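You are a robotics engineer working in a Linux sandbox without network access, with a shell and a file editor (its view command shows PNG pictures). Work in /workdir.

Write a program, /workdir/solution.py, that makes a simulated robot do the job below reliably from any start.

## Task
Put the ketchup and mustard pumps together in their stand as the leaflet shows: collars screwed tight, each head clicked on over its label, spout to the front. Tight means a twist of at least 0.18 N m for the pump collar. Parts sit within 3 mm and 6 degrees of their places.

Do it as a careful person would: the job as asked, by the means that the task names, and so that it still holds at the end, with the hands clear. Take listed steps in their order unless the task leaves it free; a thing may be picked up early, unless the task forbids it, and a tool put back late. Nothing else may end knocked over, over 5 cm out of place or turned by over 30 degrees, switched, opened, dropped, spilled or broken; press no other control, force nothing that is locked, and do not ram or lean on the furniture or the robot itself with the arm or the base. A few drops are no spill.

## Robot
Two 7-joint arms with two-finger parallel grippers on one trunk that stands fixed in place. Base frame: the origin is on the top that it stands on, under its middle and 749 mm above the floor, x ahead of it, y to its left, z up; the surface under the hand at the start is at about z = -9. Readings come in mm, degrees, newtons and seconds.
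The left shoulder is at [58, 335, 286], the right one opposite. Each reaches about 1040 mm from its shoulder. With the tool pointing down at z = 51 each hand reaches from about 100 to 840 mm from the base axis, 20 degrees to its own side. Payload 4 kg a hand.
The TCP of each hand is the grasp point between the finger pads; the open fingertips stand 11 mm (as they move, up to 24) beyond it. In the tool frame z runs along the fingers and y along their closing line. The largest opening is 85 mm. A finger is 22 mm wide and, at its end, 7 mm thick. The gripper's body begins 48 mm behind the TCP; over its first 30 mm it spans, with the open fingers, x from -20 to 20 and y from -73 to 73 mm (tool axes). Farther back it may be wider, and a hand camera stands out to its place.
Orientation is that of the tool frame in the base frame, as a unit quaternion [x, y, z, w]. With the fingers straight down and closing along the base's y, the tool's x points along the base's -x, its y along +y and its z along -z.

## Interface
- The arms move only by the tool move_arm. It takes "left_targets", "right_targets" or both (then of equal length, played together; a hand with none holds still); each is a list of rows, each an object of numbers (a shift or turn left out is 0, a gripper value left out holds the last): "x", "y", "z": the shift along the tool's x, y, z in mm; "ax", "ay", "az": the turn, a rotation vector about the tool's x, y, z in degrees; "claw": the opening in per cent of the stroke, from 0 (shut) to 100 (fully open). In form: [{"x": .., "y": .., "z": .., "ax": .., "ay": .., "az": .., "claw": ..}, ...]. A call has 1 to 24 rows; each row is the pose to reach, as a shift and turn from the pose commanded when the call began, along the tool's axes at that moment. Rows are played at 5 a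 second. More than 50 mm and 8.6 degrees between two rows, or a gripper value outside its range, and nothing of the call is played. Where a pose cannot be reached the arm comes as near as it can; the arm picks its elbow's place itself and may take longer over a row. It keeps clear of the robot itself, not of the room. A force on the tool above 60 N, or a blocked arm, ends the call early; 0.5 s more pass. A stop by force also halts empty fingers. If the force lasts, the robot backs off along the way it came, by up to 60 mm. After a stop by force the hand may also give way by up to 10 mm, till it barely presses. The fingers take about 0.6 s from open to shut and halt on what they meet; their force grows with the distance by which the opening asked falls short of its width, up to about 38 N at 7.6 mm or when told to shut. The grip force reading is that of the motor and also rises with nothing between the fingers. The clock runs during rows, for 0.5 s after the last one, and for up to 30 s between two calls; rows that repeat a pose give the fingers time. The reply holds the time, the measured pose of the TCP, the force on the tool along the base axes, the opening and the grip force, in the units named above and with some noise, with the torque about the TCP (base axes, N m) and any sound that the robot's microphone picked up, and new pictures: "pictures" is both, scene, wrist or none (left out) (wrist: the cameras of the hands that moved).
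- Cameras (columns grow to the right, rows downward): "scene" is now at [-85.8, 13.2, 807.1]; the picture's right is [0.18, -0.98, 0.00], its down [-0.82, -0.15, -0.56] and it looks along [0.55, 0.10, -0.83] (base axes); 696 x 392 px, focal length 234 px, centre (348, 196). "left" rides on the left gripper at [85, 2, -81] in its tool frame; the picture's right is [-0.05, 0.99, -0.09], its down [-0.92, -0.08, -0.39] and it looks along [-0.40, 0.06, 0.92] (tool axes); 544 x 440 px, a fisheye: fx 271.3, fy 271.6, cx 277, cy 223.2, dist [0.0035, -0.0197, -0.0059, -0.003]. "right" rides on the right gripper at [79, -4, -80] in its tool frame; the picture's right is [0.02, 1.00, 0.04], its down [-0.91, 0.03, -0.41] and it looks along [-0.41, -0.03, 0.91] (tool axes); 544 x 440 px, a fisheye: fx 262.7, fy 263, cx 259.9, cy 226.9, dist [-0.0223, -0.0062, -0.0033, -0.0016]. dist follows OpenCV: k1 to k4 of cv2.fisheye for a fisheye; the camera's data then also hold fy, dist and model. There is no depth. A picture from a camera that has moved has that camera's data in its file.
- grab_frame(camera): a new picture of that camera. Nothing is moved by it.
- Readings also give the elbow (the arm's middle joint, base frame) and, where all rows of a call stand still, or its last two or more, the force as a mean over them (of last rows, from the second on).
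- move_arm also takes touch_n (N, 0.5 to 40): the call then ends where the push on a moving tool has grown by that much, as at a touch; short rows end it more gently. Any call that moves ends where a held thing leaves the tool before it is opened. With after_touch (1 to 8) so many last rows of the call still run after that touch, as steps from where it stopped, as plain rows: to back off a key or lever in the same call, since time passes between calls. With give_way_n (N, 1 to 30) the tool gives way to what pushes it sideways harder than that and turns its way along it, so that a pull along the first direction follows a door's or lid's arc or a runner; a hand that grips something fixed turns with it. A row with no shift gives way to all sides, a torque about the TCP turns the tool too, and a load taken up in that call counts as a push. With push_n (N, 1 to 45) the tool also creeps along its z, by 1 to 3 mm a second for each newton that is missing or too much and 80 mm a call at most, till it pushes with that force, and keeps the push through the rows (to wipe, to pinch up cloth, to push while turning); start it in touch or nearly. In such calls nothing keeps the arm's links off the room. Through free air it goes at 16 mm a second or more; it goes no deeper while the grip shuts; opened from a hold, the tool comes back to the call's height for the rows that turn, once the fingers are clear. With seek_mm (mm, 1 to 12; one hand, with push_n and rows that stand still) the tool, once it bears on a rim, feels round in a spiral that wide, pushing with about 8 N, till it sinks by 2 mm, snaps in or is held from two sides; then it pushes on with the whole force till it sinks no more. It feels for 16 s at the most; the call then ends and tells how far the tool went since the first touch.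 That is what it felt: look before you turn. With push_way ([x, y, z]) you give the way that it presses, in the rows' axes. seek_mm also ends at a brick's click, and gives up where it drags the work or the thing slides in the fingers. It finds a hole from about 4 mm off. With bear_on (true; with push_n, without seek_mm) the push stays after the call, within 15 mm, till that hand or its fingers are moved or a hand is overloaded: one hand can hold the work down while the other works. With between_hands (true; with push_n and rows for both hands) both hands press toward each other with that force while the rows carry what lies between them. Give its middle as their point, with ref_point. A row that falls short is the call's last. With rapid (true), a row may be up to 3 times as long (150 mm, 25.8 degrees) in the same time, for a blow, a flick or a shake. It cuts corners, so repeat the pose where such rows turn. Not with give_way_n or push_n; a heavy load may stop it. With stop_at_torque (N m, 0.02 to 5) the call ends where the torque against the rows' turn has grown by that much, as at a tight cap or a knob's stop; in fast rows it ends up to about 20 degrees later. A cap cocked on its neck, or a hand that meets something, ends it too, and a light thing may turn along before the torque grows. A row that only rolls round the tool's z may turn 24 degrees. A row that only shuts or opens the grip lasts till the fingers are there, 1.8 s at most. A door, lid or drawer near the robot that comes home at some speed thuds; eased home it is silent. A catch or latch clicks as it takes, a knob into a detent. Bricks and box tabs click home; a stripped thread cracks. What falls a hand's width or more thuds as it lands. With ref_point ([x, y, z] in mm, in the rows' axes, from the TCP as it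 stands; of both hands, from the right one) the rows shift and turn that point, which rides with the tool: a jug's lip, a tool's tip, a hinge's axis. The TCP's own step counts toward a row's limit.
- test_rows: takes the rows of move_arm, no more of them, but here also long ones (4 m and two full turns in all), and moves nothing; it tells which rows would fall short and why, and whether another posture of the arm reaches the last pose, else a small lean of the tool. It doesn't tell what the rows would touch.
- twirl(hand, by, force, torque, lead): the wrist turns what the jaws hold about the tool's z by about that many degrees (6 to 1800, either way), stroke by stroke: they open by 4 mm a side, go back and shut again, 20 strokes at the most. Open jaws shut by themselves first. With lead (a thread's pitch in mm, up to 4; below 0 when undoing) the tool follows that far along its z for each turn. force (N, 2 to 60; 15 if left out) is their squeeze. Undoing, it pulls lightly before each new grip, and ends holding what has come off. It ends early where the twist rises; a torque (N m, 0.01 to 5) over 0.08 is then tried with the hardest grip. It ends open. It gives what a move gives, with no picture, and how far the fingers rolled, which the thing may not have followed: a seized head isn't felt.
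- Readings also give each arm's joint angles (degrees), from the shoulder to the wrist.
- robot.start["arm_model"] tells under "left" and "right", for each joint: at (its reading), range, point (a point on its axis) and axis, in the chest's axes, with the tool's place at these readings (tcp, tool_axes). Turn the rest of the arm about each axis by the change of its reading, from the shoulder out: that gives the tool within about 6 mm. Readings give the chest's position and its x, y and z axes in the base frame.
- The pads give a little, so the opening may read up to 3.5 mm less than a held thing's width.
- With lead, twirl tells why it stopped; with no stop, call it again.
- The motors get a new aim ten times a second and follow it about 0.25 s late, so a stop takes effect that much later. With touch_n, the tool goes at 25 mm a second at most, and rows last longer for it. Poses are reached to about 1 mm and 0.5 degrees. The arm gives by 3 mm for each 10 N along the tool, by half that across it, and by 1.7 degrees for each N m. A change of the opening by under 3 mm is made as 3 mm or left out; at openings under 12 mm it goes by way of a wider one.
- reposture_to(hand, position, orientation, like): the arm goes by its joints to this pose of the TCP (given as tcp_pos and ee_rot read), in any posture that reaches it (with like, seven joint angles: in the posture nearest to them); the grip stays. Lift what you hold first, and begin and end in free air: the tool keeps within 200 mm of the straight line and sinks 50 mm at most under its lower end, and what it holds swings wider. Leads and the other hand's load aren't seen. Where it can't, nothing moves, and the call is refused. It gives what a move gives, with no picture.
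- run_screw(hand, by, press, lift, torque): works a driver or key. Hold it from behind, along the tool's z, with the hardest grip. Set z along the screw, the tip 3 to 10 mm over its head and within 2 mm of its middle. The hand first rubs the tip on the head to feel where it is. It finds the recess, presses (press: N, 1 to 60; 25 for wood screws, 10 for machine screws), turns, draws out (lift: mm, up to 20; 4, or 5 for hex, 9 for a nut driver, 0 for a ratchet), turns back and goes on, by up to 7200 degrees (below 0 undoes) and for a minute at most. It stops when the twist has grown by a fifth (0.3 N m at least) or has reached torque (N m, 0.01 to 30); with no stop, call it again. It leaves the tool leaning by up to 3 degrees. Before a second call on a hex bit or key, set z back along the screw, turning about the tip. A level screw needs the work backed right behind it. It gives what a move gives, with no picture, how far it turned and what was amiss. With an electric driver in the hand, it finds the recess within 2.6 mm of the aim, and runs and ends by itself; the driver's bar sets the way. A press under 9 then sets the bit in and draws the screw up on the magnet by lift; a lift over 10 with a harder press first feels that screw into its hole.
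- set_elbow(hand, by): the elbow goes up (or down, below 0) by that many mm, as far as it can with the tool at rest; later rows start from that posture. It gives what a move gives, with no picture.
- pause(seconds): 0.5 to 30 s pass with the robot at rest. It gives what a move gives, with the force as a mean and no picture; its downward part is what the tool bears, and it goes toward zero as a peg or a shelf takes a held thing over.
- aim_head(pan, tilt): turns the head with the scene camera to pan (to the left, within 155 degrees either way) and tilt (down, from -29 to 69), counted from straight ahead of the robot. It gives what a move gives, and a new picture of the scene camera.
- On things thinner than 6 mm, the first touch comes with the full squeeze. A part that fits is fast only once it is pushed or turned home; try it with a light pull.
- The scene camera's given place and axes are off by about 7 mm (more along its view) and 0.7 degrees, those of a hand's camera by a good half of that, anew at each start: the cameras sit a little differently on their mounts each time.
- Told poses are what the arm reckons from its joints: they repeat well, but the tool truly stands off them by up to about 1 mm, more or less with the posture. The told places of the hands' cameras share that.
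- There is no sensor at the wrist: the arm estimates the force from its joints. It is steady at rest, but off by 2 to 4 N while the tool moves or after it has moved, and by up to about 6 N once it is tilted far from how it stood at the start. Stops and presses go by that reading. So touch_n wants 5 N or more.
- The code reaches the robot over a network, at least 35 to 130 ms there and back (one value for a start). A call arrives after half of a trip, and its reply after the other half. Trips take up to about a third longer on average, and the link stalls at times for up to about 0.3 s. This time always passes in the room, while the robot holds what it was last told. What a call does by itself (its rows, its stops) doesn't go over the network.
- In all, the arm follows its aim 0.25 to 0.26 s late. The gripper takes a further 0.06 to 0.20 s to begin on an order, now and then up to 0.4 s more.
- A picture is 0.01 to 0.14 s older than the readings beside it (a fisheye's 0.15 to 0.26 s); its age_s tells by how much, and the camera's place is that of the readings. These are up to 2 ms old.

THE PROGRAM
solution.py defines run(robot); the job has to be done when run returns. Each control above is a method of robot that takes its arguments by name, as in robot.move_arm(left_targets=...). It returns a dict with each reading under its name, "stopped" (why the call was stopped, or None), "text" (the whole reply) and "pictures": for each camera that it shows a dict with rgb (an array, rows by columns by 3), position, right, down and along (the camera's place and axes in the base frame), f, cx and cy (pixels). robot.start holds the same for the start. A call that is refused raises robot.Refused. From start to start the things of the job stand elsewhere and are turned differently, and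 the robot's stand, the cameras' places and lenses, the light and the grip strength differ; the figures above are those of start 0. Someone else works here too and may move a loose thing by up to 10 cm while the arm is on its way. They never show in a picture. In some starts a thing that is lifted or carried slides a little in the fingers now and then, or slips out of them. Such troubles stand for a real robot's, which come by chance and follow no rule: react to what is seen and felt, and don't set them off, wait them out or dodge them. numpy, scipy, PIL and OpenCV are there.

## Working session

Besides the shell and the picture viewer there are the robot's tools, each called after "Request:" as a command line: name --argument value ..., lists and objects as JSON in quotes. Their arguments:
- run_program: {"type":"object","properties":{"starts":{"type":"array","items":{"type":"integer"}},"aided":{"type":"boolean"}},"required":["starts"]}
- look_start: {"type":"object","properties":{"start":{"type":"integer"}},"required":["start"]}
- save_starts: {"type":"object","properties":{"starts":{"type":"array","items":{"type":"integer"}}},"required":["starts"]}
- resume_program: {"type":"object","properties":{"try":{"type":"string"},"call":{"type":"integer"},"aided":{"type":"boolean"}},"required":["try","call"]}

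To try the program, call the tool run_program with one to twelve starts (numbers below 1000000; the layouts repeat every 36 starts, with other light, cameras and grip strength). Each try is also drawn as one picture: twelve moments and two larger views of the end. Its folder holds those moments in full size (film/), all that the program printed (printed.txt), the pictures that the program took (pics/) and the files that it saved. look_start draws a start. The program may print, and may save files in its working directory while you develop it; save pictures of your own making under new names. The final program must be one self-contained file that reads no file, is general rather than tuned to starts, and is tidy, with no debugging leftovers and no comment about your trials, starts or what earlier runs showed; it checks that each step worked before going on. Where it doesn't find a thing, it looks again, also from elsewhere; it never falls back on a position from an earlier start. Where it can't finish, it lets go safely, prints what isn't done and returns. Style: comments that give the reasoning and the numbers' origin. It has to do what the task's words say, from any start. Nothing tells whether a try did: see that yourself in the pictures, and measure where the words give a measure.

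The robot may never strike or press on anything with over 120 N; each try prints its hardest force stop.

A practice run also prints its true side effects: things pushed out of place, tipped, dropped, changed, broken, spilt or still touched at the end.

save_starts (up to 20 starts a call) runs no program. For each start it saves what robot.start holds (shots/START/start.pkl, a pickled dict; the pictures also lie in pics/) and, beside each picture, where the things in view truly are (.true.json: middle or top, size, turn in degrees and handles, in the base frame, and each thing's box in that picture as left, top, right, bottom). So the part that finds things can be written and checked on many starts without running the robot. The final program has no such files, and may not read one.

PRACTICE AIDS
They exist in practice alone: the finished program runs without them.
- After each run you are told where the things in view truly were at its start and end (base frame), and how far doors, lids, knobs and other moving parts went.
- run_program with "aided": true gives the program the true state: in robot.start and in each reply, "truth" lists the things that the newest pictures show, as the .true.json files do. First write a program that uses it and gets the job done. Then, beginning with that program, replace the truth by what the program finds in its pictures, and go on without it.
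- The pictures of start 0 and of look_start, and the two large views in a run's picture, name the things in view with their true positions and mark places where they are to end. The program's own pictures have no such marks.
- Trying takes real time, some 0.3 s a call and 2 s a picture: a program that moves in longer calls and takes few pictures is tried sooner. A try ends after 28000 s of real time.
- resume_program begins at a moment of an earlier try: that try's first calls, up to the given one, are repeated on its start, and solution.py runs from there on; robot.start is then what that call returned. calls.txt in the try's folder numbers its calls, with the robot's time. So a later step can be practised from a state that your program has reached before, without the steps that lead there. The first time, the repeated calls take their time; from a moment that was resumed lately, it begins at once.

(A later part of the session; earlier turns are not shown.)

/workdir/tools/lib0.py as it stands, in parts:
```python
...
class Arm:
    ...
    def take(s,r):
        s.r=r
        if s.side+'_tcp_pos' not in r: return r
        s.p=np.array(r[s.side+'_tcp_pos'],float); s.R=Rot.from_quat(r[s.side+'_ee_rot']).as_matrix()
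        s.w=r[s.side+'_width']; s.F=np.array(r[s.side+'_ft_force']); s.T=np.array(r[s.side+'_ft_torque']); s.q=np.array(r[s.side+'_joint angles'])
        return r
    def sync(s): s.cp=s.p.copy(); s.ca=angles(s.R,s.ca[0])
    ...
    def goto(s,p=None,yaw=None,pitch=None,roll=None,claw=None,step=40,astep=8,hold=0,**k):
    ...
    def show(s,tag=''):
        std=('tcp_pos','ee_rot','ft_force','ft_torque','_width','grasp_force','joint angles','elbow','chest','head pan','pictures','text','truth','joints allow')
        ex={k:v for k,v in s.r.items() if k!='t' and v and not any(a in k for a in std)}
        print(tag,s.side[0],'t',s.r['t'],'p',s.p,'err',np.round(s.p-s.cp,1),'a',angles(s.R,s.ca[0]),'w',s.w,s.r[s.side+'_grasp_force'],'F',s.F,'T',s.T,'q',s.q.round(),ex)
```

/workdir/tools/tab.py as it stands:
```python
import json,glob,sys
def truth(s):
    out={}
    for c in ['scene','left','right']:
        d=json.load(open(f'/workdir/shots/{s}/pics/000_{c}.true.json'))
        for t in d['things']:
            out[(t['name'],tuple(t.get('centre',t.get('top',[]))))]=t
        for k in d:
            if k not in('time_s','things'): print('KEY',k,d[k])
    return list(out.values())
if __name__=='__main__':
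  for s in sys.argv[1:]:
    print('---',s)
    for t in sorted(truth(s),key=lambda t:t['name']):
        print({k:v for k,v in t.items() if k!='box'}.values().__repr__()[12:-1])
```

View /workdir/m.png

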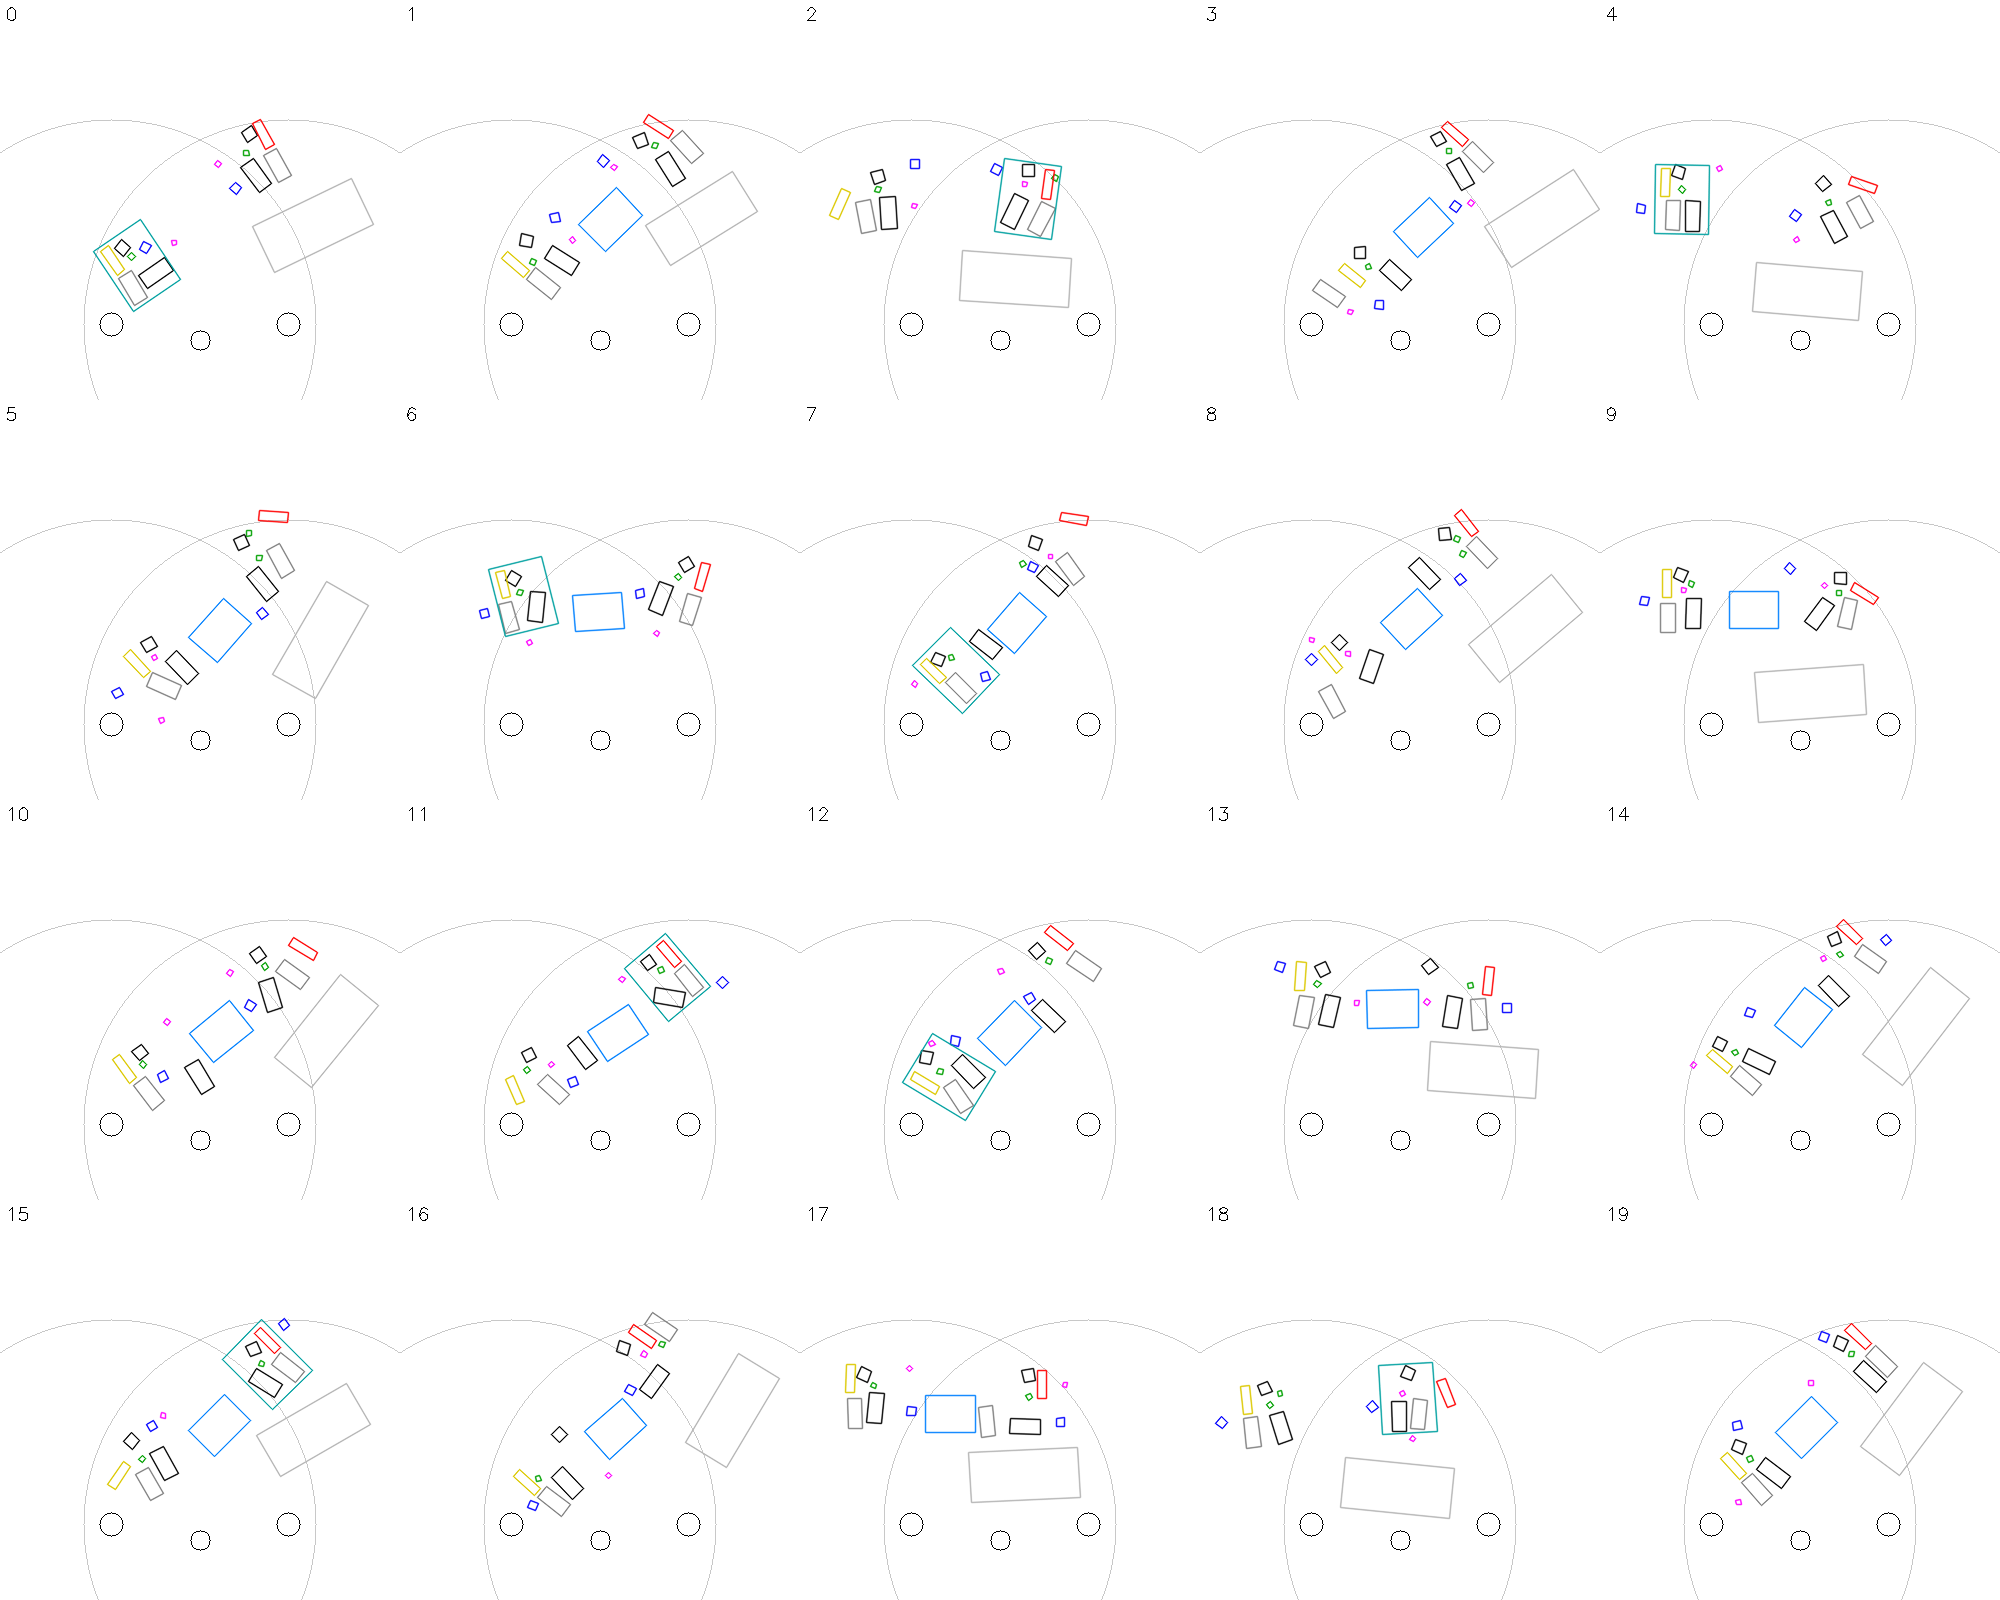

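```bash
cd /workdir; for s in 1 37 73 109; do python3 tools/tab.py $s | grep -E "barrel|stand"; done; pip list 2>/dev/null | tail -n +3 | tr -s ' ' | tr '\n' ';'; which gcc g++ cc; free -g | head -2
cat tools/lib0.py > solution.py; cat >> solution.py <<'E'
def tip(w): return 11+np.sqrt(57.15**2-(w/2-5.6)**2)-43.6
def run(robot):
    L=Arm(robot,'left'); R=Arm(robot,'right')
    R.goto([450,-150,340],90); R.goto([450,-20,380],90,-67,claw=100); R.show()
    P=[('barrel',464,171,118,9,33,224,-3),('spring',380,105,56,10,18,224,-3),('jar',215,214,100,25,58,232,1),('plunger',297,255,98,20,10,224,1),('lid',303,144,27,11,34,238,1),('collar',377,280,27,15,46,180,1),('head',287-38*.656,322-38*.755,35,12,36,229,1)]
    for name,x,y,top,dep,w,yaw,z0 in P:
        L.goto([x,y,250],yaw,claw=(w+14)/.85)
        z=top-dep+tip(w)
        L.goto([x,y,z+30]); L.goto([x,y,z],step=10,hold=1,pictures='wrist'); L.show(name)
        L.goto(claw=(w-3)/.85,hold=3); L.show('light')
        L.goto(claw=0,hold=3); L.show('shut')
        L.goto([x,y,260],hold=2,pictures='wrist'); L.show('up')
        h=top-z0
        zz=290+h/2-dep+tip(w)
        L.goto([450,70,zz],180+(70 if name!='head' else 20),hold=2); L.show(); robot.grab_frame(camera='right')
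        L.goto([450,90,zz+70],hold=2); robot.grab_frame(camera='right')
        L.goto([x,y,260],yaw); L.goto([x,y,z+10]); L.goto([x,y,z],step=5); L.show('down')
        L.goto(claw=(w+14)/.85,hold=2); L.goto([x,y,250])
E
```

```text
['pump barrel', [680.0, -12.0, 57.0], [33.0, 33.0, 122.0], -133.0, 0, [-3.0, 118.0]]
['pump barrel', [464.0, 171.0, 57.0], [33.0, 33.0, 122.0], 101.0, 0, [-3.0, 118.0]]
['sauce pump stand', [457.0, -41.0, 27.0], [199.0, 146.0, 60.0], 134.0, 0, [-3.0, 56.0]]
['pump barrel', [680.0, -12.0, 57.0], [33.0, 33.0, 122.0], -133.0, 0, [-3.0, 118.0]]
['pump barrel', [464.0, 171.0, 57.0], [33.0, 33.0, 122.0], 101.0, 0, [-3.0, 118.0]]
['sauce pump stand', [457.0, -41.0, 27.0], [199.0, 146.0, 60.0], 134.0, 0, [-3.0, 56.0]]
['pump barrel', [680.0, -12.0, 57.0], [33.0, 33.0, 122.0], -133.0, 0, [-3.0, 118.0]]
['pump barrel', [464.0, 171.0, 57.0], [33.0, 33.0, 122.0], 101.0, 0, [-3.0, 118.0]]
['pump barrel', [680.0, -12.0, 57.0], [33.0, 33.0, 122.0], -133.0, 0, [-3.0, 118.0]]
['pump barrel', [464.0, 171.0, 57.0], [33.0, 33.0, 122.0], 101.0, 0, [-3.0, 118.0]]
               total        used        free      shared  buff/cache   available
Mem:               3           0           3           0           0           3which: no gcc in (/usr/local/sbin:/usr/local/bin:/usr/sbin:/usr/bin:/sbin:/bin)
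which: no g++ in (/usr/local/sbin:/usr/local/bin:/usr/sbin:/usr/bin:/sbin:/bin)
which: no cc in (/usr/local/sbin:/usr/local/bin:/usr/sbin:/usr/bin:/sbin:/bin)
```

Request:
run_program --starts '[1]' --aided true

```text
start 1: the program ran to its end; ended at 176 s after 109 calls; force stops 0; side effects: none; picture: runs/006_start1/film.png
truly, at the start (base frame, mm): sauce jar middle [733.0, -331.0, 50.0], turned 132.0 degrees; pump lid middle [650.0, -268.0, 14.0], turned 122.0 degrees; pump barrel middle [680.0, -12.0, 57.0], turned -133.0 degrees; pump spring middle [656.0, -53.0, 27.0], turned 55.0 degrees; pump plunger middle [739.0, -209.0, 49.0], turned 75.0 degrees; sauce jar middle [215.0, 214.0, 50.0], turned -38.0 degrees; pump lid middle [303.0, 144.0, 14.0], turned -32.0 degrees; pump barrel middle [464.0, 171.0, 57.0], turned 101.0 degrees; pump spring middle [380.0, 105.0, 27.0], turned 44.0 degrees; pump plunger middle [297.0, 255.0, 49.0], turned -20.0 degrees; pump collar middle [757.0, -154.0, 14.0], turned 111.0 degrees; ketchup pump head middle [811.0, -223.0, 19.0], turned 148.0 degrees; pump collar middle [377.0, 280.0, 14.0], turned -11.0 degrees; mustard pump head middle [287.0, 322.0, 19.0], turned 139.0 degrees; sauce pump stand middle [457.0, -41.0, 27.0], turned 134.0 degrees; sauce pump leaflet middle [461.0, -387.0, 120.0], turned 122.0 degrees
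truly, at the end (base frame, mm): sauce jar middle [733.0, -331.0, 50.0], turned 132.0 degrees; pump lid middle [650.0, -268.0, 14.0], turned 122.0 degrees; pump barrel middle [680.0, -12.0, 57.0], turned -133.0 degrees; pump spring middle [656.0, -53.0, 27.0], turned 55.0 degrees; pump plunger middle [739.0, -209.0, 49.0], turned 75.0 degrees; sauce jar middle [217.0, 214.0, 50.0], turned -38.0 degrees; pump lid middle [303.0, 144.0, 14.0], turned -32.0 degrees; pump barrel middle [464.0, 171.0, 57.0], turned 101.0 degrees; pump spring middle [379.0, 106.0, 27.0], turned 44.0 degrees; pump plunger middle [257.0, 275.0, 12.0], turned -119.0 degrees; pump collar middle [757.0, -154.0, 14.0], turned 111.0 degrees; ketchup pump head middle [811.0, -223.0, 19.0], turned 148.0 degrees; pump collar middle [378.0, 279.0, 14.0], turned -13.0 degrees; mustard pump head middle [288.0, 322.0, 18.0], turned 139.0 degrees; mustard pump tray middle [296.0, 227.0, 11.0], turned 139.0 degrees; sauce pump stand middle [457.0, -41.0, 27.0], turned 134.0 degrees
 -0.34   0.57] w 44.9 47.3 F [-0.2 -1.4  0.7] T [0.11 0.07 0.16] q [-144.  -39. -138.  129.  -52.   31.   47.] {}
STOPPED None [('left hand out of reach, approached as far as the arm can', 'row 5 (row 5: joint 4 at its end (1 is at the shoulder); short by 12.0 mm and 0.0 degrees)')]
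STOPPED None [('left hand out of reach, approached as far as the arm can', 'row 2 (row 2: joint 4 at its end (1 is at the shoulder); short by 11.0 mm and 0.0 degrees)')]
head l t 157.1 p [265.2 291.8  77.5] err [0. 0. 0.] a [228.93  -0.46   0.09] w 50.0 1.2 F [-0.6 -0.9  7.6] T [-0.1  -0.24  0.01] q [-117.  -52.  -85.  145.  -63.   62.   28.] {'left hand out of reach, approached as far as the arm can': 'row 2 (row 2: joint 4 at its end (1 is at the shoulder); short by 11.0 mm and 0.0 degrees)'}
light l t 158.7 p [266.5 292.3  79.8] err [1.3 0.5 2.3] a [229.03  -0.77  -0.03] w 33.3 1.2 F [-0.6 -0.5 13.8] T [-0.37 -0.44 -0.03] q [-117.  -52.  -85.  145.  -62.   63.   28.] {'left_mean force': [-0.64, -0.56, 12.93], 'right_mean force': [-1.89, -1.01, -4.94]}
shut l t 160.6 p [265.1 292.3  78. ] err [-0.1  0.5  0.5] a [229.03  -0.27   0.5 ] w 0.0 37.6 F [-2.   1.4 11.2] T [-0.06 -0.29  0.16] q [-117.  -52.  -85.  145.  -62.   62.   27.] {'left_mean force': [-1.6, 1.1, 11.83], 'right_mean force': [-1.88, -0.98, -4.94]}
up l t 162.6 p [263.  291.9 256.8] err [ 0.9 -1.4 -3.2] a [228.67  -0.55   1.  ] w 0.0 37.6 F [ 1.2 -1.1  0.6] T [ 0.16  0.16 -0.22] q [-96. -43. -53. 124. -32.  87.   6.] {'left_mean force': [0.84, -0.93, 1.28], 'right_mean force': [-1.72, -1.04, -4.58]}
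 l t 165.3 p [451.7  67.5 311.2] err [ 1.7 -2.5 -7. ] a [199.82  -1.01   0.87] w 0.0 36.7 F [-0.8 -1.  -0.4] T [ 0.13 -0.22 -0.12] q [-109.  -49.  -87.   74.  -50.  104.  -11.] {'left_mean force': [-0.42, -1.59, -0.32], 'right_mean force': [-1.79, -1.08, -4.48]}
STOPPED None [('left hand out of reach, approached as far as the arm can', 'row 6 (row 6: joint 4 at its end (1 is at the shoulder); short by 23.0 mm and 0.0 degrees)')]
STOPPED None [('left hand out of reach, approached as far as the arm can', 'row 3 (row 3: joint 4 at its end (1 is at the shoulder); short by 6.0 mm and 0.0 degrees)')]
down l t 172.9 p [264.2 292.7  68.8] err [0. 0. 0.] a [228.94  -0.93   1.56] w 0.0 37.5 F [-0.7 -1.1  0.1] T [ 0.16 -0.21  0.08] q [-118.  -56.  -86.  145.  -64.   64.   29.] {'left hand out of reach, approached as far as the arm can': 'row 3 (row 3: joint 4 at its end (1 is at the shoulder); short by 6.0 mm and 0.0 degrees)'}
```

```bash
cd /workdir; sed -e "s/{'left_mean.*//" -e 's/left hand out of reach, approached as far as the arm can/OOR/' runs/006_start1/printed.txt | grep -vE "^ l|^down" | cut -c1-200 | head -36; cd runs/006_start1/pics; python3 -c "
from PIL import Image
import glob
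fs=sorted(glob.glob('*_right.png'))[1:13]
W=Image.new('RGB',(4*500,3*560))
for k,f in enumerate(fs):
    W.paste(Image.open(f).rotate(180).crop((160,90,410,370)).resize((500,560),Image.LANCZOS),(k%4*500,k//4*560))
W.save('/workdir/m.png'); print(fs)
"
```

```text
 r t 10.5 p [449.6 -20.6 379.8] err [-0.4 -0.6 -0.2] a [ 89.77 -67.16  -0.35] w 85.3 0.0 F [-1.6  0.5 -4.3] T [ 0.64  0.12 -0.56] q [  6.  19.   4. 107. -73.  75. -57.] {}
barrel l t 20.2 p [463.5 171.1 132.4] err [-0.5  0.1 -0.1] a [224.05  -0.36   0.02] w 47.3 0.1 F [-1.7 -0.6  1.1] T [ 0.02 -0.27  0.08] q [ 13.  30. -12. 103.   7.  48. -72.] {}
light l t 22.1 p [463.6 171.1 132.6] err [-0.4  0.1  0.1] a [224.05  -0.26  -0.02] w 33.3 19.3 F [-1.9 -0.6  1.3] T [ 0.04 -0.27  0.07] q [ 13.  30. -12. 103.   7.  48. -72.] 
shut l t 23.7 p [463.6 171.1 132.6] err [-0.4  0.1  0.1] a [224.05  -0.26  -0.02] w 33.3 47.3 F [-1.7 -0.7  1.2] T [ 0.03 -0.27  0.08] q [ 13.  30. -12. 103.   7.  48. -72.] 
up l t 25.6 p [463.8 171.3 260.2] err [-0.2  0.3  0.2] a [224.05  -0.26  -0.02] w 33.3 47.2 F [-1.5 -1.5  0.2] T [ 0.29 -0.25 -0.29] q [ 12.  20. -12.  91.   4.  69. -69.] 
spring l t 40.7 p [379.9 104.8  70.5] err [-0.1 -0.2  0.1] a [224.16  -0.21   0.09] w 32.3 0.1 F [-1.1 -1.   0.7] T [ 0.07 -0.16 -0.05] q [ 27.  32. -11. 115.  11.  34. -89.] {}
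light l t 42.8 p [379.9 104.7  70.7] err [-0.1 -0.3  0.3] a [224.16  -0.21   0.09] w 18.4 18.6 F [-1.1 -1.2  0.9] T [ 0.09 -0.17 -0.04] q [ 27.  32. -11. 115.  11.  34. -89.] 
shut l t 44.4 p [379.9 104.7  70.7] err [-0.1 -0.3  0.3] a [224.16  -0.21   0.09] w 18.4 49.8 F [-1.2 -1.3  0.9] T [ 0.09 -0.17 -0.04] q [ 27.  32. -11. 115.  11.  34. -89.] 
up l t 46.4 p [379.6 105.  260.6] err [-0.4  0.   0.6] a [224.16  -0.21   0.09] w 18.4 50.0 F [-0.6 -2.1  0.2] T [ 0.19 -0.18 -0.13] q [ 24.  15. -14.  99.   4.  67. -83.] 
STOPPED None [('OOR', 'row 2 (row 2: joint 4 at its end (1 is at the shoulder); short by 8.0 mm and 0.0 degrees)')]
jar l t 62.1 p [215.3 214.3 112.3] err [0. 0. 0.] a [231.95  -0.1    0.05] w 72.1 0.1 F [-1.  -1.2  0.4] T [ 0.12 -0.04  0.03] q [  -8.   13.  -50.  145.   21.   28. -112.] {'OOR': 'row 2 (row 2: join
light l t 63.8 p [215.1 213.8 112.2] err [-0.2 -0.5 -0.1] a [231.8   -0.15  -0.05] w 58.1 19.2 F [-1.1 -1.2  0.4] T [ 0.13 -0.1   0.2 ] q [  -8.   13.  -50.  145.   21.   28. -112.] 
shut l t 65.5 p [215.1 213.8 112.3] err [-0.2 -0.5  0. ] a [231.8   -0.15  -0.05] w 58.1 47.6 F [-1.  -1.6  0. ] T [-0.14  0.08  0.07] q [  -8.   13.  -50.  145.   20.   28. -112.] 
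up l t 67.8 p [214.3 213.7 260.7] err [-0.7 -0.3  0.7] a [231.8   -0.15  -0.05] w 58.1 48.1 F [-0.9 -2.2 -0.8] T [ 0.27 -0.13  0.07] q [-22. -19. -41. 126. -13.  69. -64.] 
STOPPED None [('OOR', 'row 1 (row 1: joint 4 at its end (1 is at the shoulder); short by 5.0 mm and 0.0 degrees)')]
plunger l t 86.6 p [296.5 254.8  97.6] err [-0.5 -0.2 -4.9] a [223.69  -0.19   0.45] w 24.1 0.1 F [-0.9 -0.3  1. ] T [-0.01 -0.1  -0.02] q [-115.  -30. -110.  137.  -45.   41.   -5.] {}
light l t 88.7 p [296.5 254.7  97.6] err [-0.5 -0.3 -4.9] a [223.69  -0.19   0.45] w 11.9 32.5 F [-1.  -0.4  1.2] T [-0.01 -0.11 -0.02] q [-115.  -30. -110.  137.  -45.   41.   -5.] 
shut l t 90.1 p [296.5 254.7  97.6] err [-0.5 -0.3 -4.9] a [223.69  -0.19   0.45] w 11.9 32.3 F [-0.9 -0.6  1.2] T [ 0.03 -0.1  -0.02] q [-115.  -30. -110.  137.  -45.   41.   -5.] 
up l t 91.9 p [295.6 253.9 255.1] err [-1.4 -1.1 -4.9] a [223.69  -0.19   0.45] w 11.9 32.2 F [-1.5 -1.1 -0.4] T [ 0.29 -0.25 -0.24] q [-76. -21. -69. 119. -20.  70. -29.] 
lid l t 108.2 p [302.  143.4  33.9] err [-1.  -0.6 -5.5] a [237.64  -0.3    0.17] w 48.3 0.0 F [-0.5 -0.5  0.4] T [-0.01 -0.03  0.12] q [-104.  -47. -118.  131.  -66.   46.  -24.] {}
light l t 110.0 p [302.  143.4  34. ] err [-1.  -0.6 -5.4] a [237.64  -0.3    0.17] w 36.7 37.6 F [-0.2 -0.6  1. ] T [-0.03  0.06  0.11] q [-104.  -47. -118.  131.  -66.   46.  -24.] 
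shut l t 111.5 p [301.9 143.4  34. ] err [-1.1 -0.6 -5.4] a [237.64  -0.3    0.17] w 36.7 48.8 F [-0.8 -0.4  1.3] T [0.02 0.   0.13] q [-104.  -47. -118.  131.  -66.   46.  -24.] 
up l t 113.7 p [300.8 143.2 254.9] err [-2.2 -0.8 -5.1] a [237.64  -0.3    0.17] w 36.7 49.2 F [-0.2 -0.8 -1.2] T [ 0.27  0.03 -0.23] q [-76. -28. -84. 112. -29.  74. -55.] 
collar l t 131.5 p [376.5 278.8  28.8] err [-0.5 -1.2 -5. ] a [179.89  -0.     0.57] w 60.5 0.0 F [-1.  -2.2  0.3] T [ 0.36 -0.23 -0.01] q [-144.  -39. -139.  129.  -53.   30.   47.] {}
light l t 133.6 p [376.4 278.8  28.7] err [-0.6 -1.2 -5.1] a [179.89  -0.     0.57] w 44.9 18.1 F [-1.  -2.2  0.5] T [ 0.35 -0.22 -0.01] q [-145.  -39. -139.  129.  -53.   30.   48.] 
shut l t 135.2 p [376.4 278.8  28.8] err [-0.6 -1.2 -5. ] a [179.89  -0.     0.57] w 44.9 47.8 F [-1.1 -2.4  0.6] T [ 0.38 -0.25 -0.01] q [-145.  -39. -139.  129.  -53.   30.   48.] 
up l t 137.4 p [375.6 278.3 255.8] err [-1.4 -1.7 -4.2] a [179.89  -0.     0.57] w 44.9 47.3 F [-1.5 -0.4  0.1] T [ 0.02 -0.41 -0.05] q [-115.  -14. -109.  110.  -14.   66.   11.] 
STOPPED None [('OOR', 'row 5 (row 5: joint 4 at its end (1 is at the shoulder); short by 12.0 mm and 0.0 degrees)')]
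STOPPED None [('OOR', 'row 2 (row 2: joint 4 at its end (1 is at the shoulder); short by 11.0 mm and 0.0 degrees)')]
head l t 157.1 p [265.2 291.8  77.5] err [0. 0. 0.] a [228.93  -0.46   0.09] w 50.0 1.2 F [-0.6 -0.9  7.6] T [-0.1  -0.24  0.01] q [-117.  -52.  -85.  145.  -63.   62.   28.] {'OOR': 'row 2 (row 2: jo
light l t 158.7 p [266.5 292.3  79.8] err [1.3 0.5 2.3] a [229.03  -0.77  -0.03] w 33.3 1.2 F [-0.6 -0.5 13.8] T [-0.37 -0.44 -0.03] q [-117.  -52.  -85.  145.  -62.   63.   28.] 
shut l t 160.6 p [265.1 292.3  78. ] err [-0.1  0.5  0.5] a [229.03  -0.27   0.5 ] w 0.0 37.6 F [-2.   1.4 11.2] T [-0.06 -0.29  0.16] q [-117.  -52.  -85.  145.  -62.   62.   27.] 
up l t 162.6 p [263.  291.9 256.8] err [ 0.9 -1.4 -3.2] a [228.67  -0.55   1.  ] w 0.0 37.6 F [ 1.2 -1.1  0.6] T [ 0.16  0.16 -0.22] q [-96. -43. -53. 124. -32.  87.   6.] 
STOPPED None [('OOR', 'row 6 (row 6: joint 4 at its end (1 is at the shoulder); short by 23.0 mm and 0.0 degrees)')]
STOPPED None [('OOR', 'row 3 (row 3: joint 4 at its end (1 is at the shoulder); short by 6.0 mm and 0.0 degrees)')]
['016_right.png', '018_right.png', '034_right.png', '037_right.png', '053_right.png', '055_right.png', '072_right.png', '074_right.png', '090_right.png', '093_right.png', '109_right.png', '111_right.png']
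```

View /workdir/m.png

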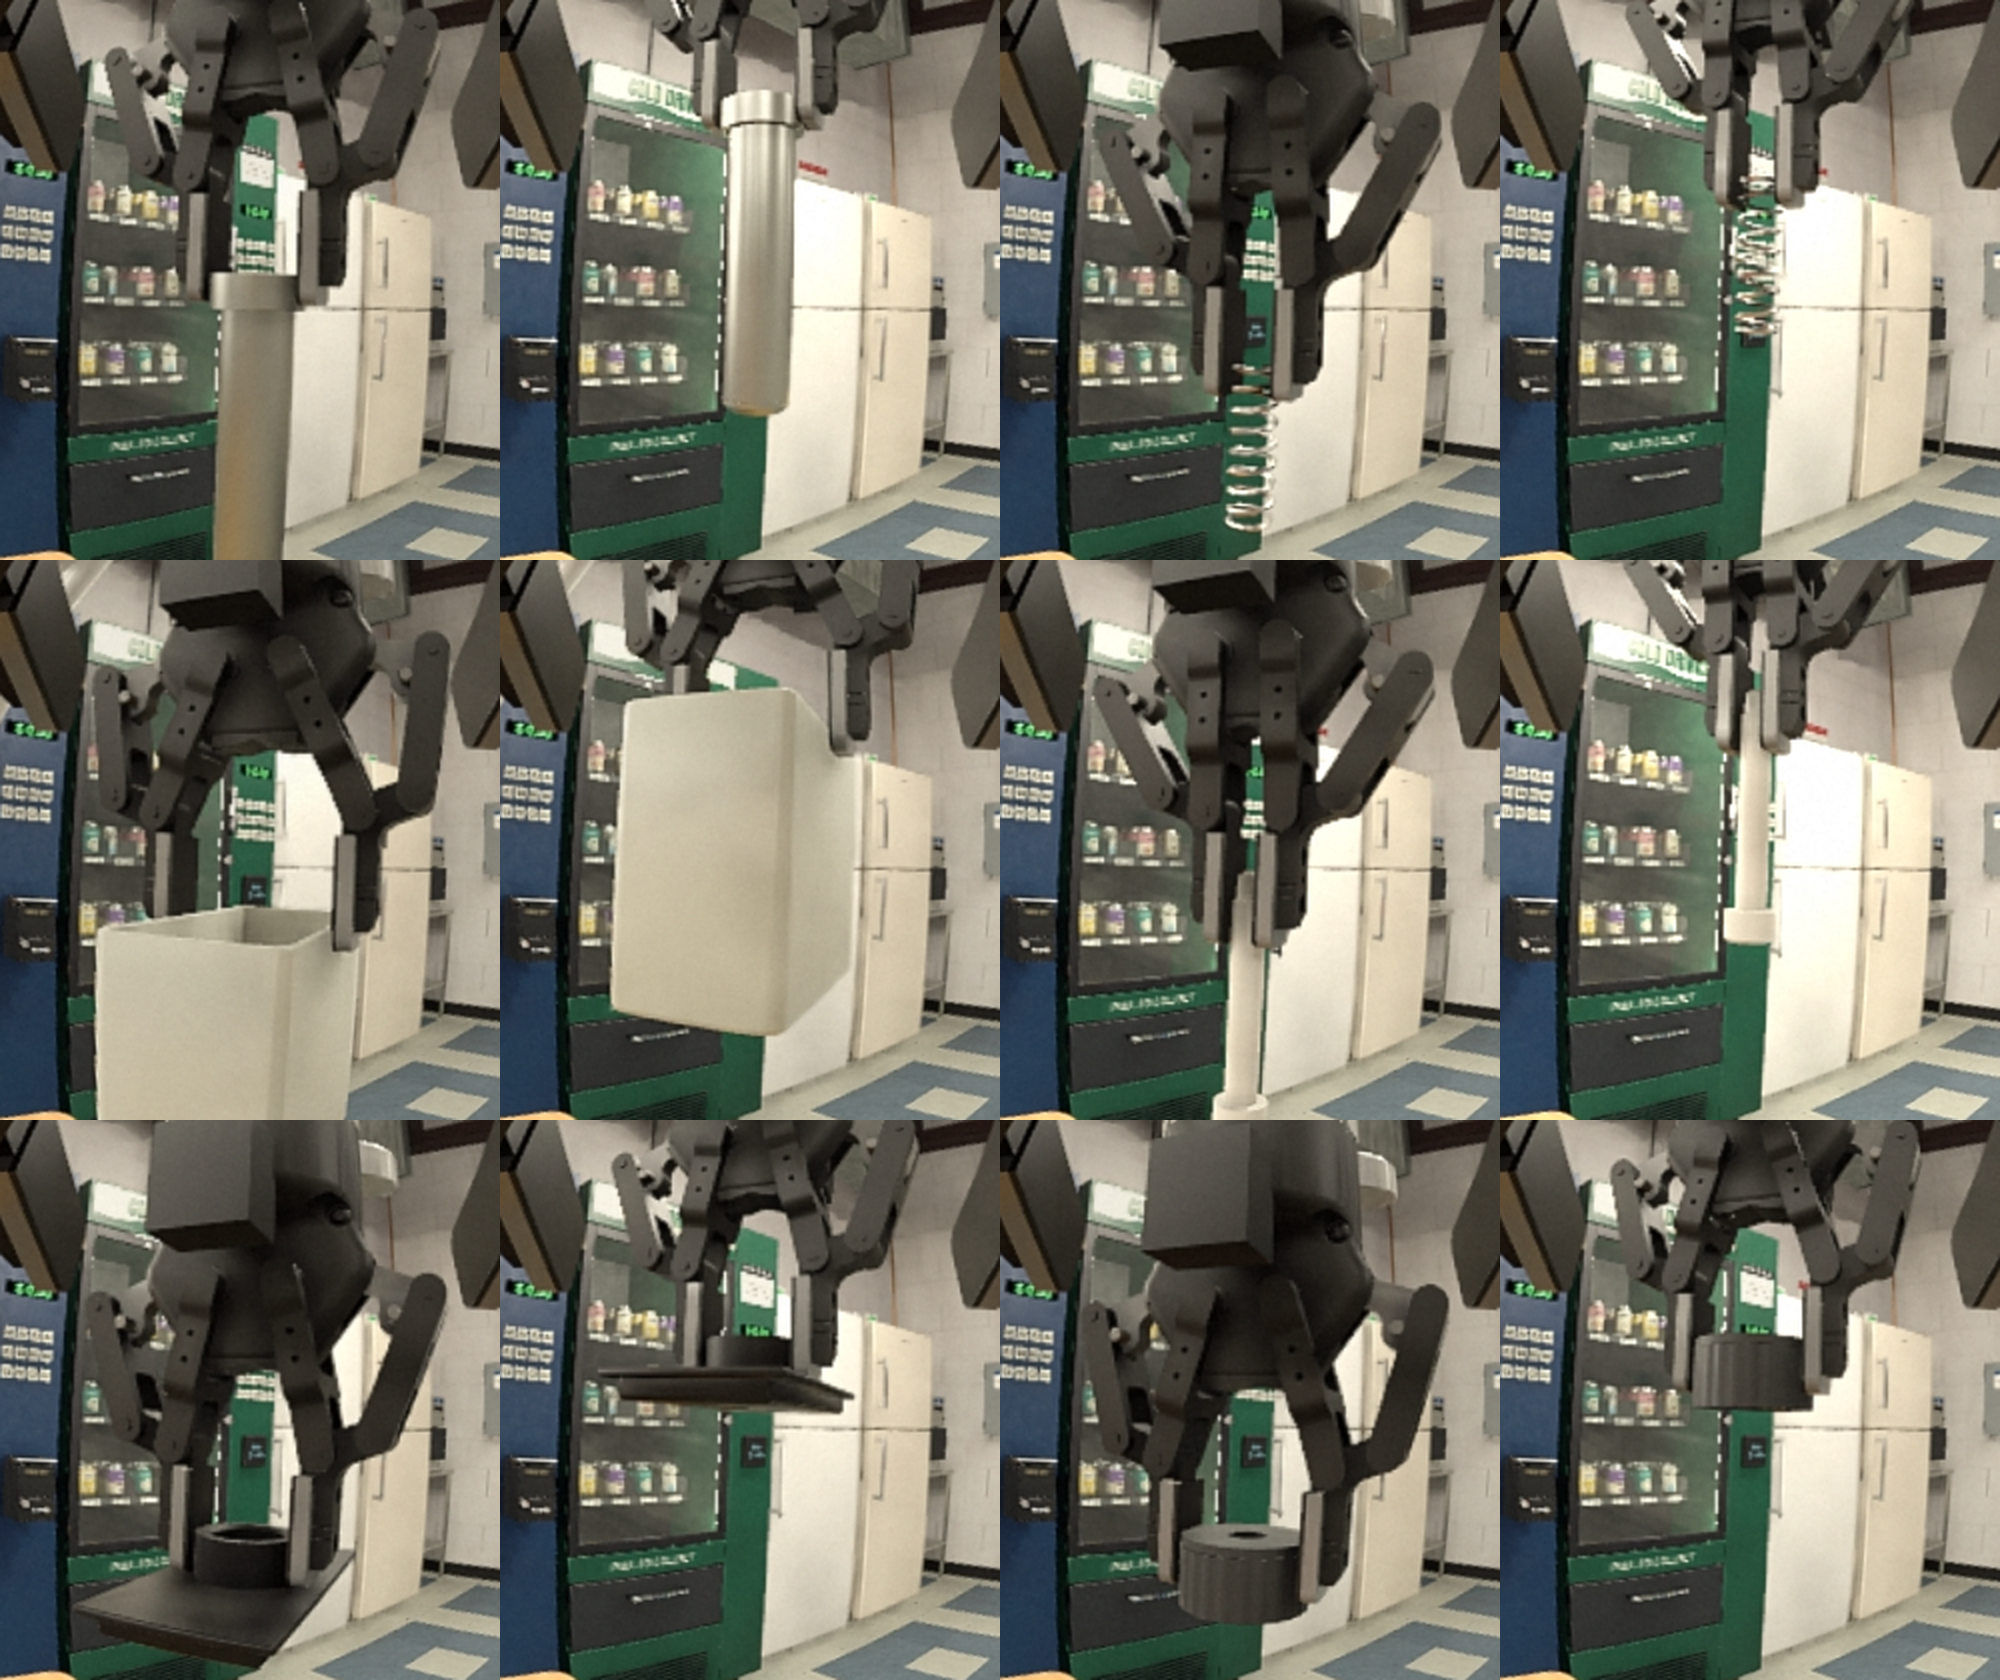

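```bash
cd /workdir
cat > tools/cam0.py <<'E'
import numpy as np, cv2, json
from PIL import Image
def load(f):
    d=json.load(open(f.replace('.png','.json'))); d['rgb']=np.array(Image.open(f).convert('RGB')); return d
def proj(d,P):
    M=np.array([d['right'],d['down'],d['along']]); c=(np.asarray(P,float)-d['position'])@M.T
    if 'dist' not in d: return np.stack([d['cx']+d['f']*c[...,0]/c[...,2],d['cy']+d['f']*c[...,1]/c[...,2]],-1)
    r=np.hypot(c[...,0],c[...,1])+1e-9; t=np.arctan2(r,c[...,2]); k=d['dist']; t2=t*t
    td=t*(1+t2*(k[0]+t2*(k[1]+t2*(k[2]+t2*k[3]))))
    return np.stack([d['cx']+d['f']*td*c[...,0]/r,d['cy']+d['fy']*td*c[...,1]/r],-1)
def rect(d,c,yaw,hw,hh,s=4,grid=10):
    a=np.radians(yaw); u=np.array([np.cos(a),np.sin(a),0]); v=np.array([np.sin(a),-np.cos(a),0])
    X,Y=np.meshgrid(np.arange(-hw*s,hw*s)/s,np.arange(-hh*s,hh*s)/s)
    m=(proj(d,np.array(c)+X[...,None]*u+Y[...,None]*v)-.5).astype(np.float32)
    im=cv2.remap(d['rgb'],m[...,0],m[...,1],cv2.INTER_CUBIC)
    if grid:
        for x in range(-(hw//grid)*grid,hw,grid):
            for y in range(-(hh//grid)*grid,hh,grid):
                cv2.circle(im,(int((x+hw)*s),int((y+hh)*s)),2 if x%50==0 and y%50==0 else 1,(255,0,0) if x==0 or y==0 else (0,0,255),-1)
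    return im
E
python3 - <<'E'
import sys; sys.path.insert(0,'tools')
from cam0 import *
P='runs/004_start1/pics/'
a=rect(load(P+'015_right.png'),[457,-41,56.5],134,110,85)
b=rect(load(P+'023_left.png'),[303,144,10.5],-32,50,85)
c=rect(load(P+'023_left.png'),[303,144,27],-32,50,85)
d=rect(load(P+'023_left.png'),[287,322,30],139,40,85)
Image.fromarray(np.hstack([a,b,c,d])).save('m.png')
E
python3 tools/tab.py 13
```

```text
--- 13
['ketchup pump head', [605.0, -337.0, 14.0], [35.0, 109.0, 27.0], 84.0, 4, [-3.0, 32.0]]
['mustard pump head', [623.0, 378.0, 14.0], [35.0, 109.0, 27.0], 86.0, 4, [-3.0, 32.0]]
['pump barrel', [502.0, -406.0, 52.0], [33.0, 33.0, 119.0], -178.0, 0, [-7.0, 112.0]]
['pump barrel', [658.0, 456.0, 52.0], [33.0, 33.0, 119.0], 163.0, 0, [-7.0, 112.0]]
['pump collar', [659.0, -113.0, 5.0], [45.0, 45.0, 25.0], 128.0, 0, [-7.0, 18.0]]
['pump collar', [648.0, 293.0, 9.0], [45.0, 45.0, 25.0], -153.0, 0, [-3.0, 22.0]]
['pump lid', [486.0, -199.0, 9.0], [59.0, 119.0, 25.0], 80.0, 0, [-3.0, 22.0]]
['pump lid', [490.0, 268.0, 9.0], [59.0, 119.0, 25.0], -102.0, 0, [-3.0, 22.0]]
['pump plunger', [587.0, -268.0, 45.0], [20.0, 20.0, 96.0], 99.0, 0, [-3.0, 92.0]]
['pump plunger', [592.0, 314.0, 45.0], [20.0, 20.0, 96.0], -128.0, 0, [-3.0, 92.0]]
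['pump spring', [525.0, -103.0, 22.0], [18.0, 18.0, 59.0], 56.0, 0, [-7.0, 51.0]]
['pump spring', [521.0, 165.0, 22.0], [18.0, 18.0, 59.0], -4.0, 0, [-7.0, 51.0]]
['sauce jar', [477.0, -300.0, 45.0], [57.0, 117.0, 98.0], 93.0, 0, [-3.0, 94.0]]
['sauce jar', [487.0, 365.0, 45.0], [57.0, 117.0, 98.0], 80.0, 0, [-3.0, 94.0]]
['sauce pump leaflet', [266.0, -316.0, 122.0], [411.0, 188.0, 259.0], 86.0, 0, [-7.0, 252.0]]
['sauce pump stand', [497.0, 28.0, 22.0], [196.0, 143.0, 59.0], 91.0, 0, [-7.0, 51.0]]
```

View /workdir/m.png

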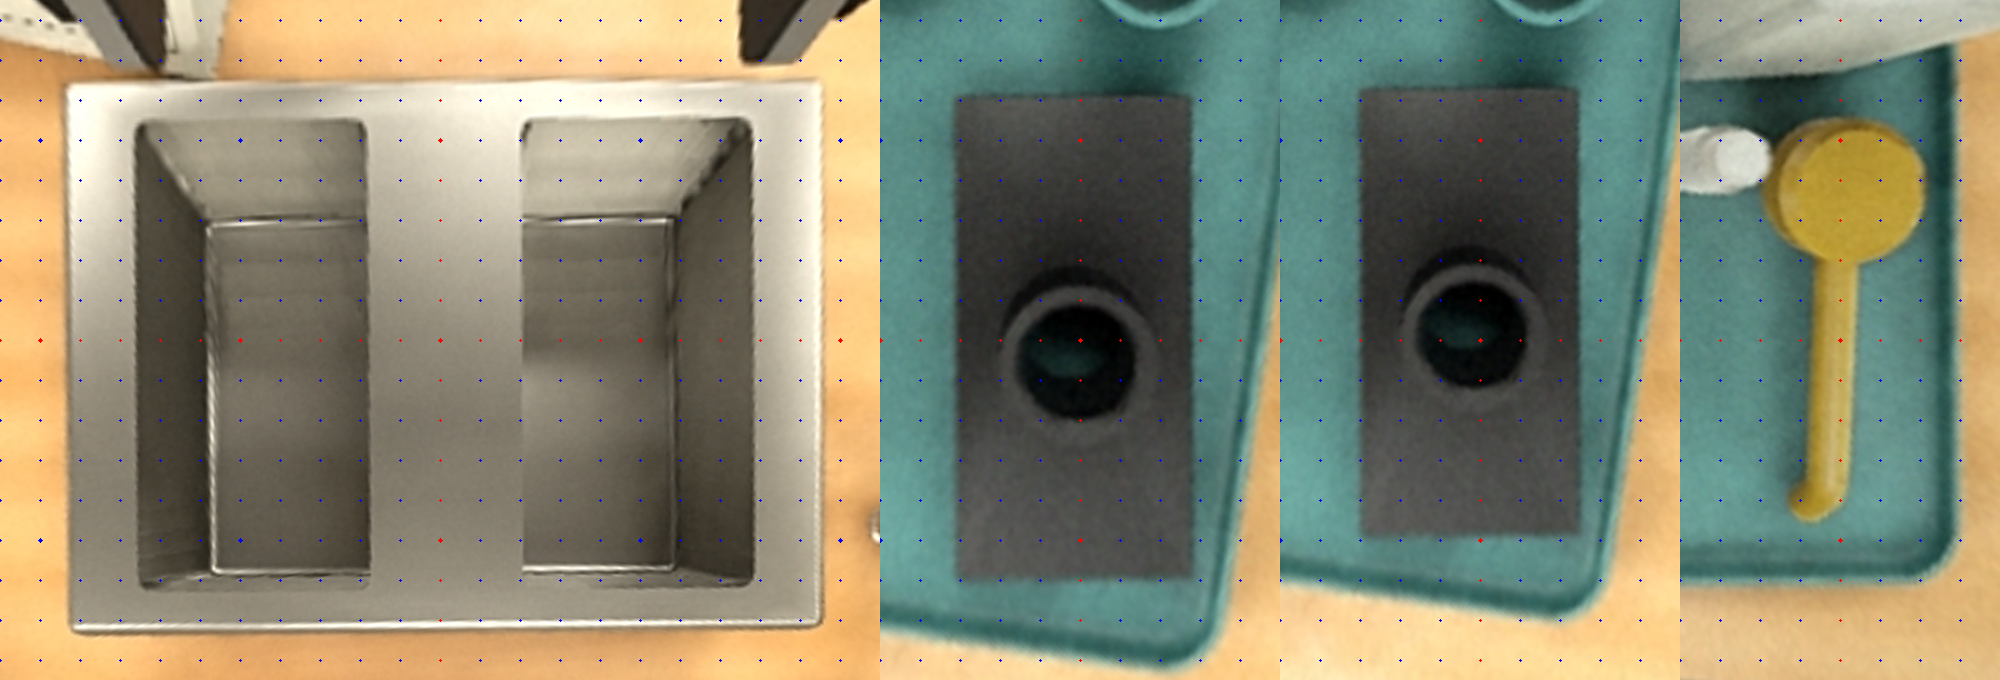

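```bash
cd /workdir; cat tools/lib0.py > solution.py; cat >> solution.py <<'E'
def tip(w): return 11+np.sqrt(57.15**2-(w/2-5.6)**2)-43.6
def tr(r,c):
    for t in r.get('truth',[]):
        if np.hypot(t['centre'][0]-c[0],t['centre'][1]-c[1])<60: print('   TRUE',list(t.values()))
def run(robot):
    L=Arm(robot,'left'); R=Arm(robot,'right')
    R.goto([400,-400,340],270)
    B=(496.1,77.8)
    P=[('jar',487,365,94,30,57,170,-3),('lid',490,268,22,13,36,168,-3),('barrel',658,456,112,9,33,181,-7),('spring',521,165,51,10,18,181,-7),('plunger',592,314,92,25,12,181,-3),('collar',648,293,22,16,44,181,-3)]
    entry=dict(jar=52,lid=95,barrel=114,spring=124,plunger=124,collar=165)
    depth=dict(jar=62,lid=12,barrel=112,spring=46,plunger=68,collar=70)
    for name,x,y,top,dep,w,yaw,z0 in P:
        L.goto([x,y,280],yaw,claw=(w+14)/.85)
        z=top-dep+tip(w)
        L.goto([x,y,z+30]); L.goto([x,y,z],step=10,hold=1)
        L.goto(claw=0,hold=2); L.show(name+' shut')
        hang=z-z0
        L.goto([x,y,280]); L.goto([*B,280],181)
        L.goto([*B,entry[name]+hang+8],hold=2,pictures='wrist'); L.show('above')
        r=L.goto([*B,entry[name]+hang-depth[name]],step=4,touch_n=7); L.show('touch'); print('   bottom at',L.p[2]-hang)
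        L.take(robot.pause(seconds=.5)); L.show('rest')
        L.goto(claw=(w+12)/.85,hold=3); L.show('open')
        if name=='collar': break
        r=L.goto([B[0]-50,B[1],220],hold=2,pictures='wrist'); tr(r,B)
    tr(robot.grab_frame(camera='left'),B)
    r=L.take(robot.twirl(hand='left',by=1080,force=20,torque=0.3,lead=3)); print(r['text']); L.sync()
    r=L.goto([*B,220],hold=2,pictures='wrist'); tr(r,B)
E
```

```text
(no output)
```

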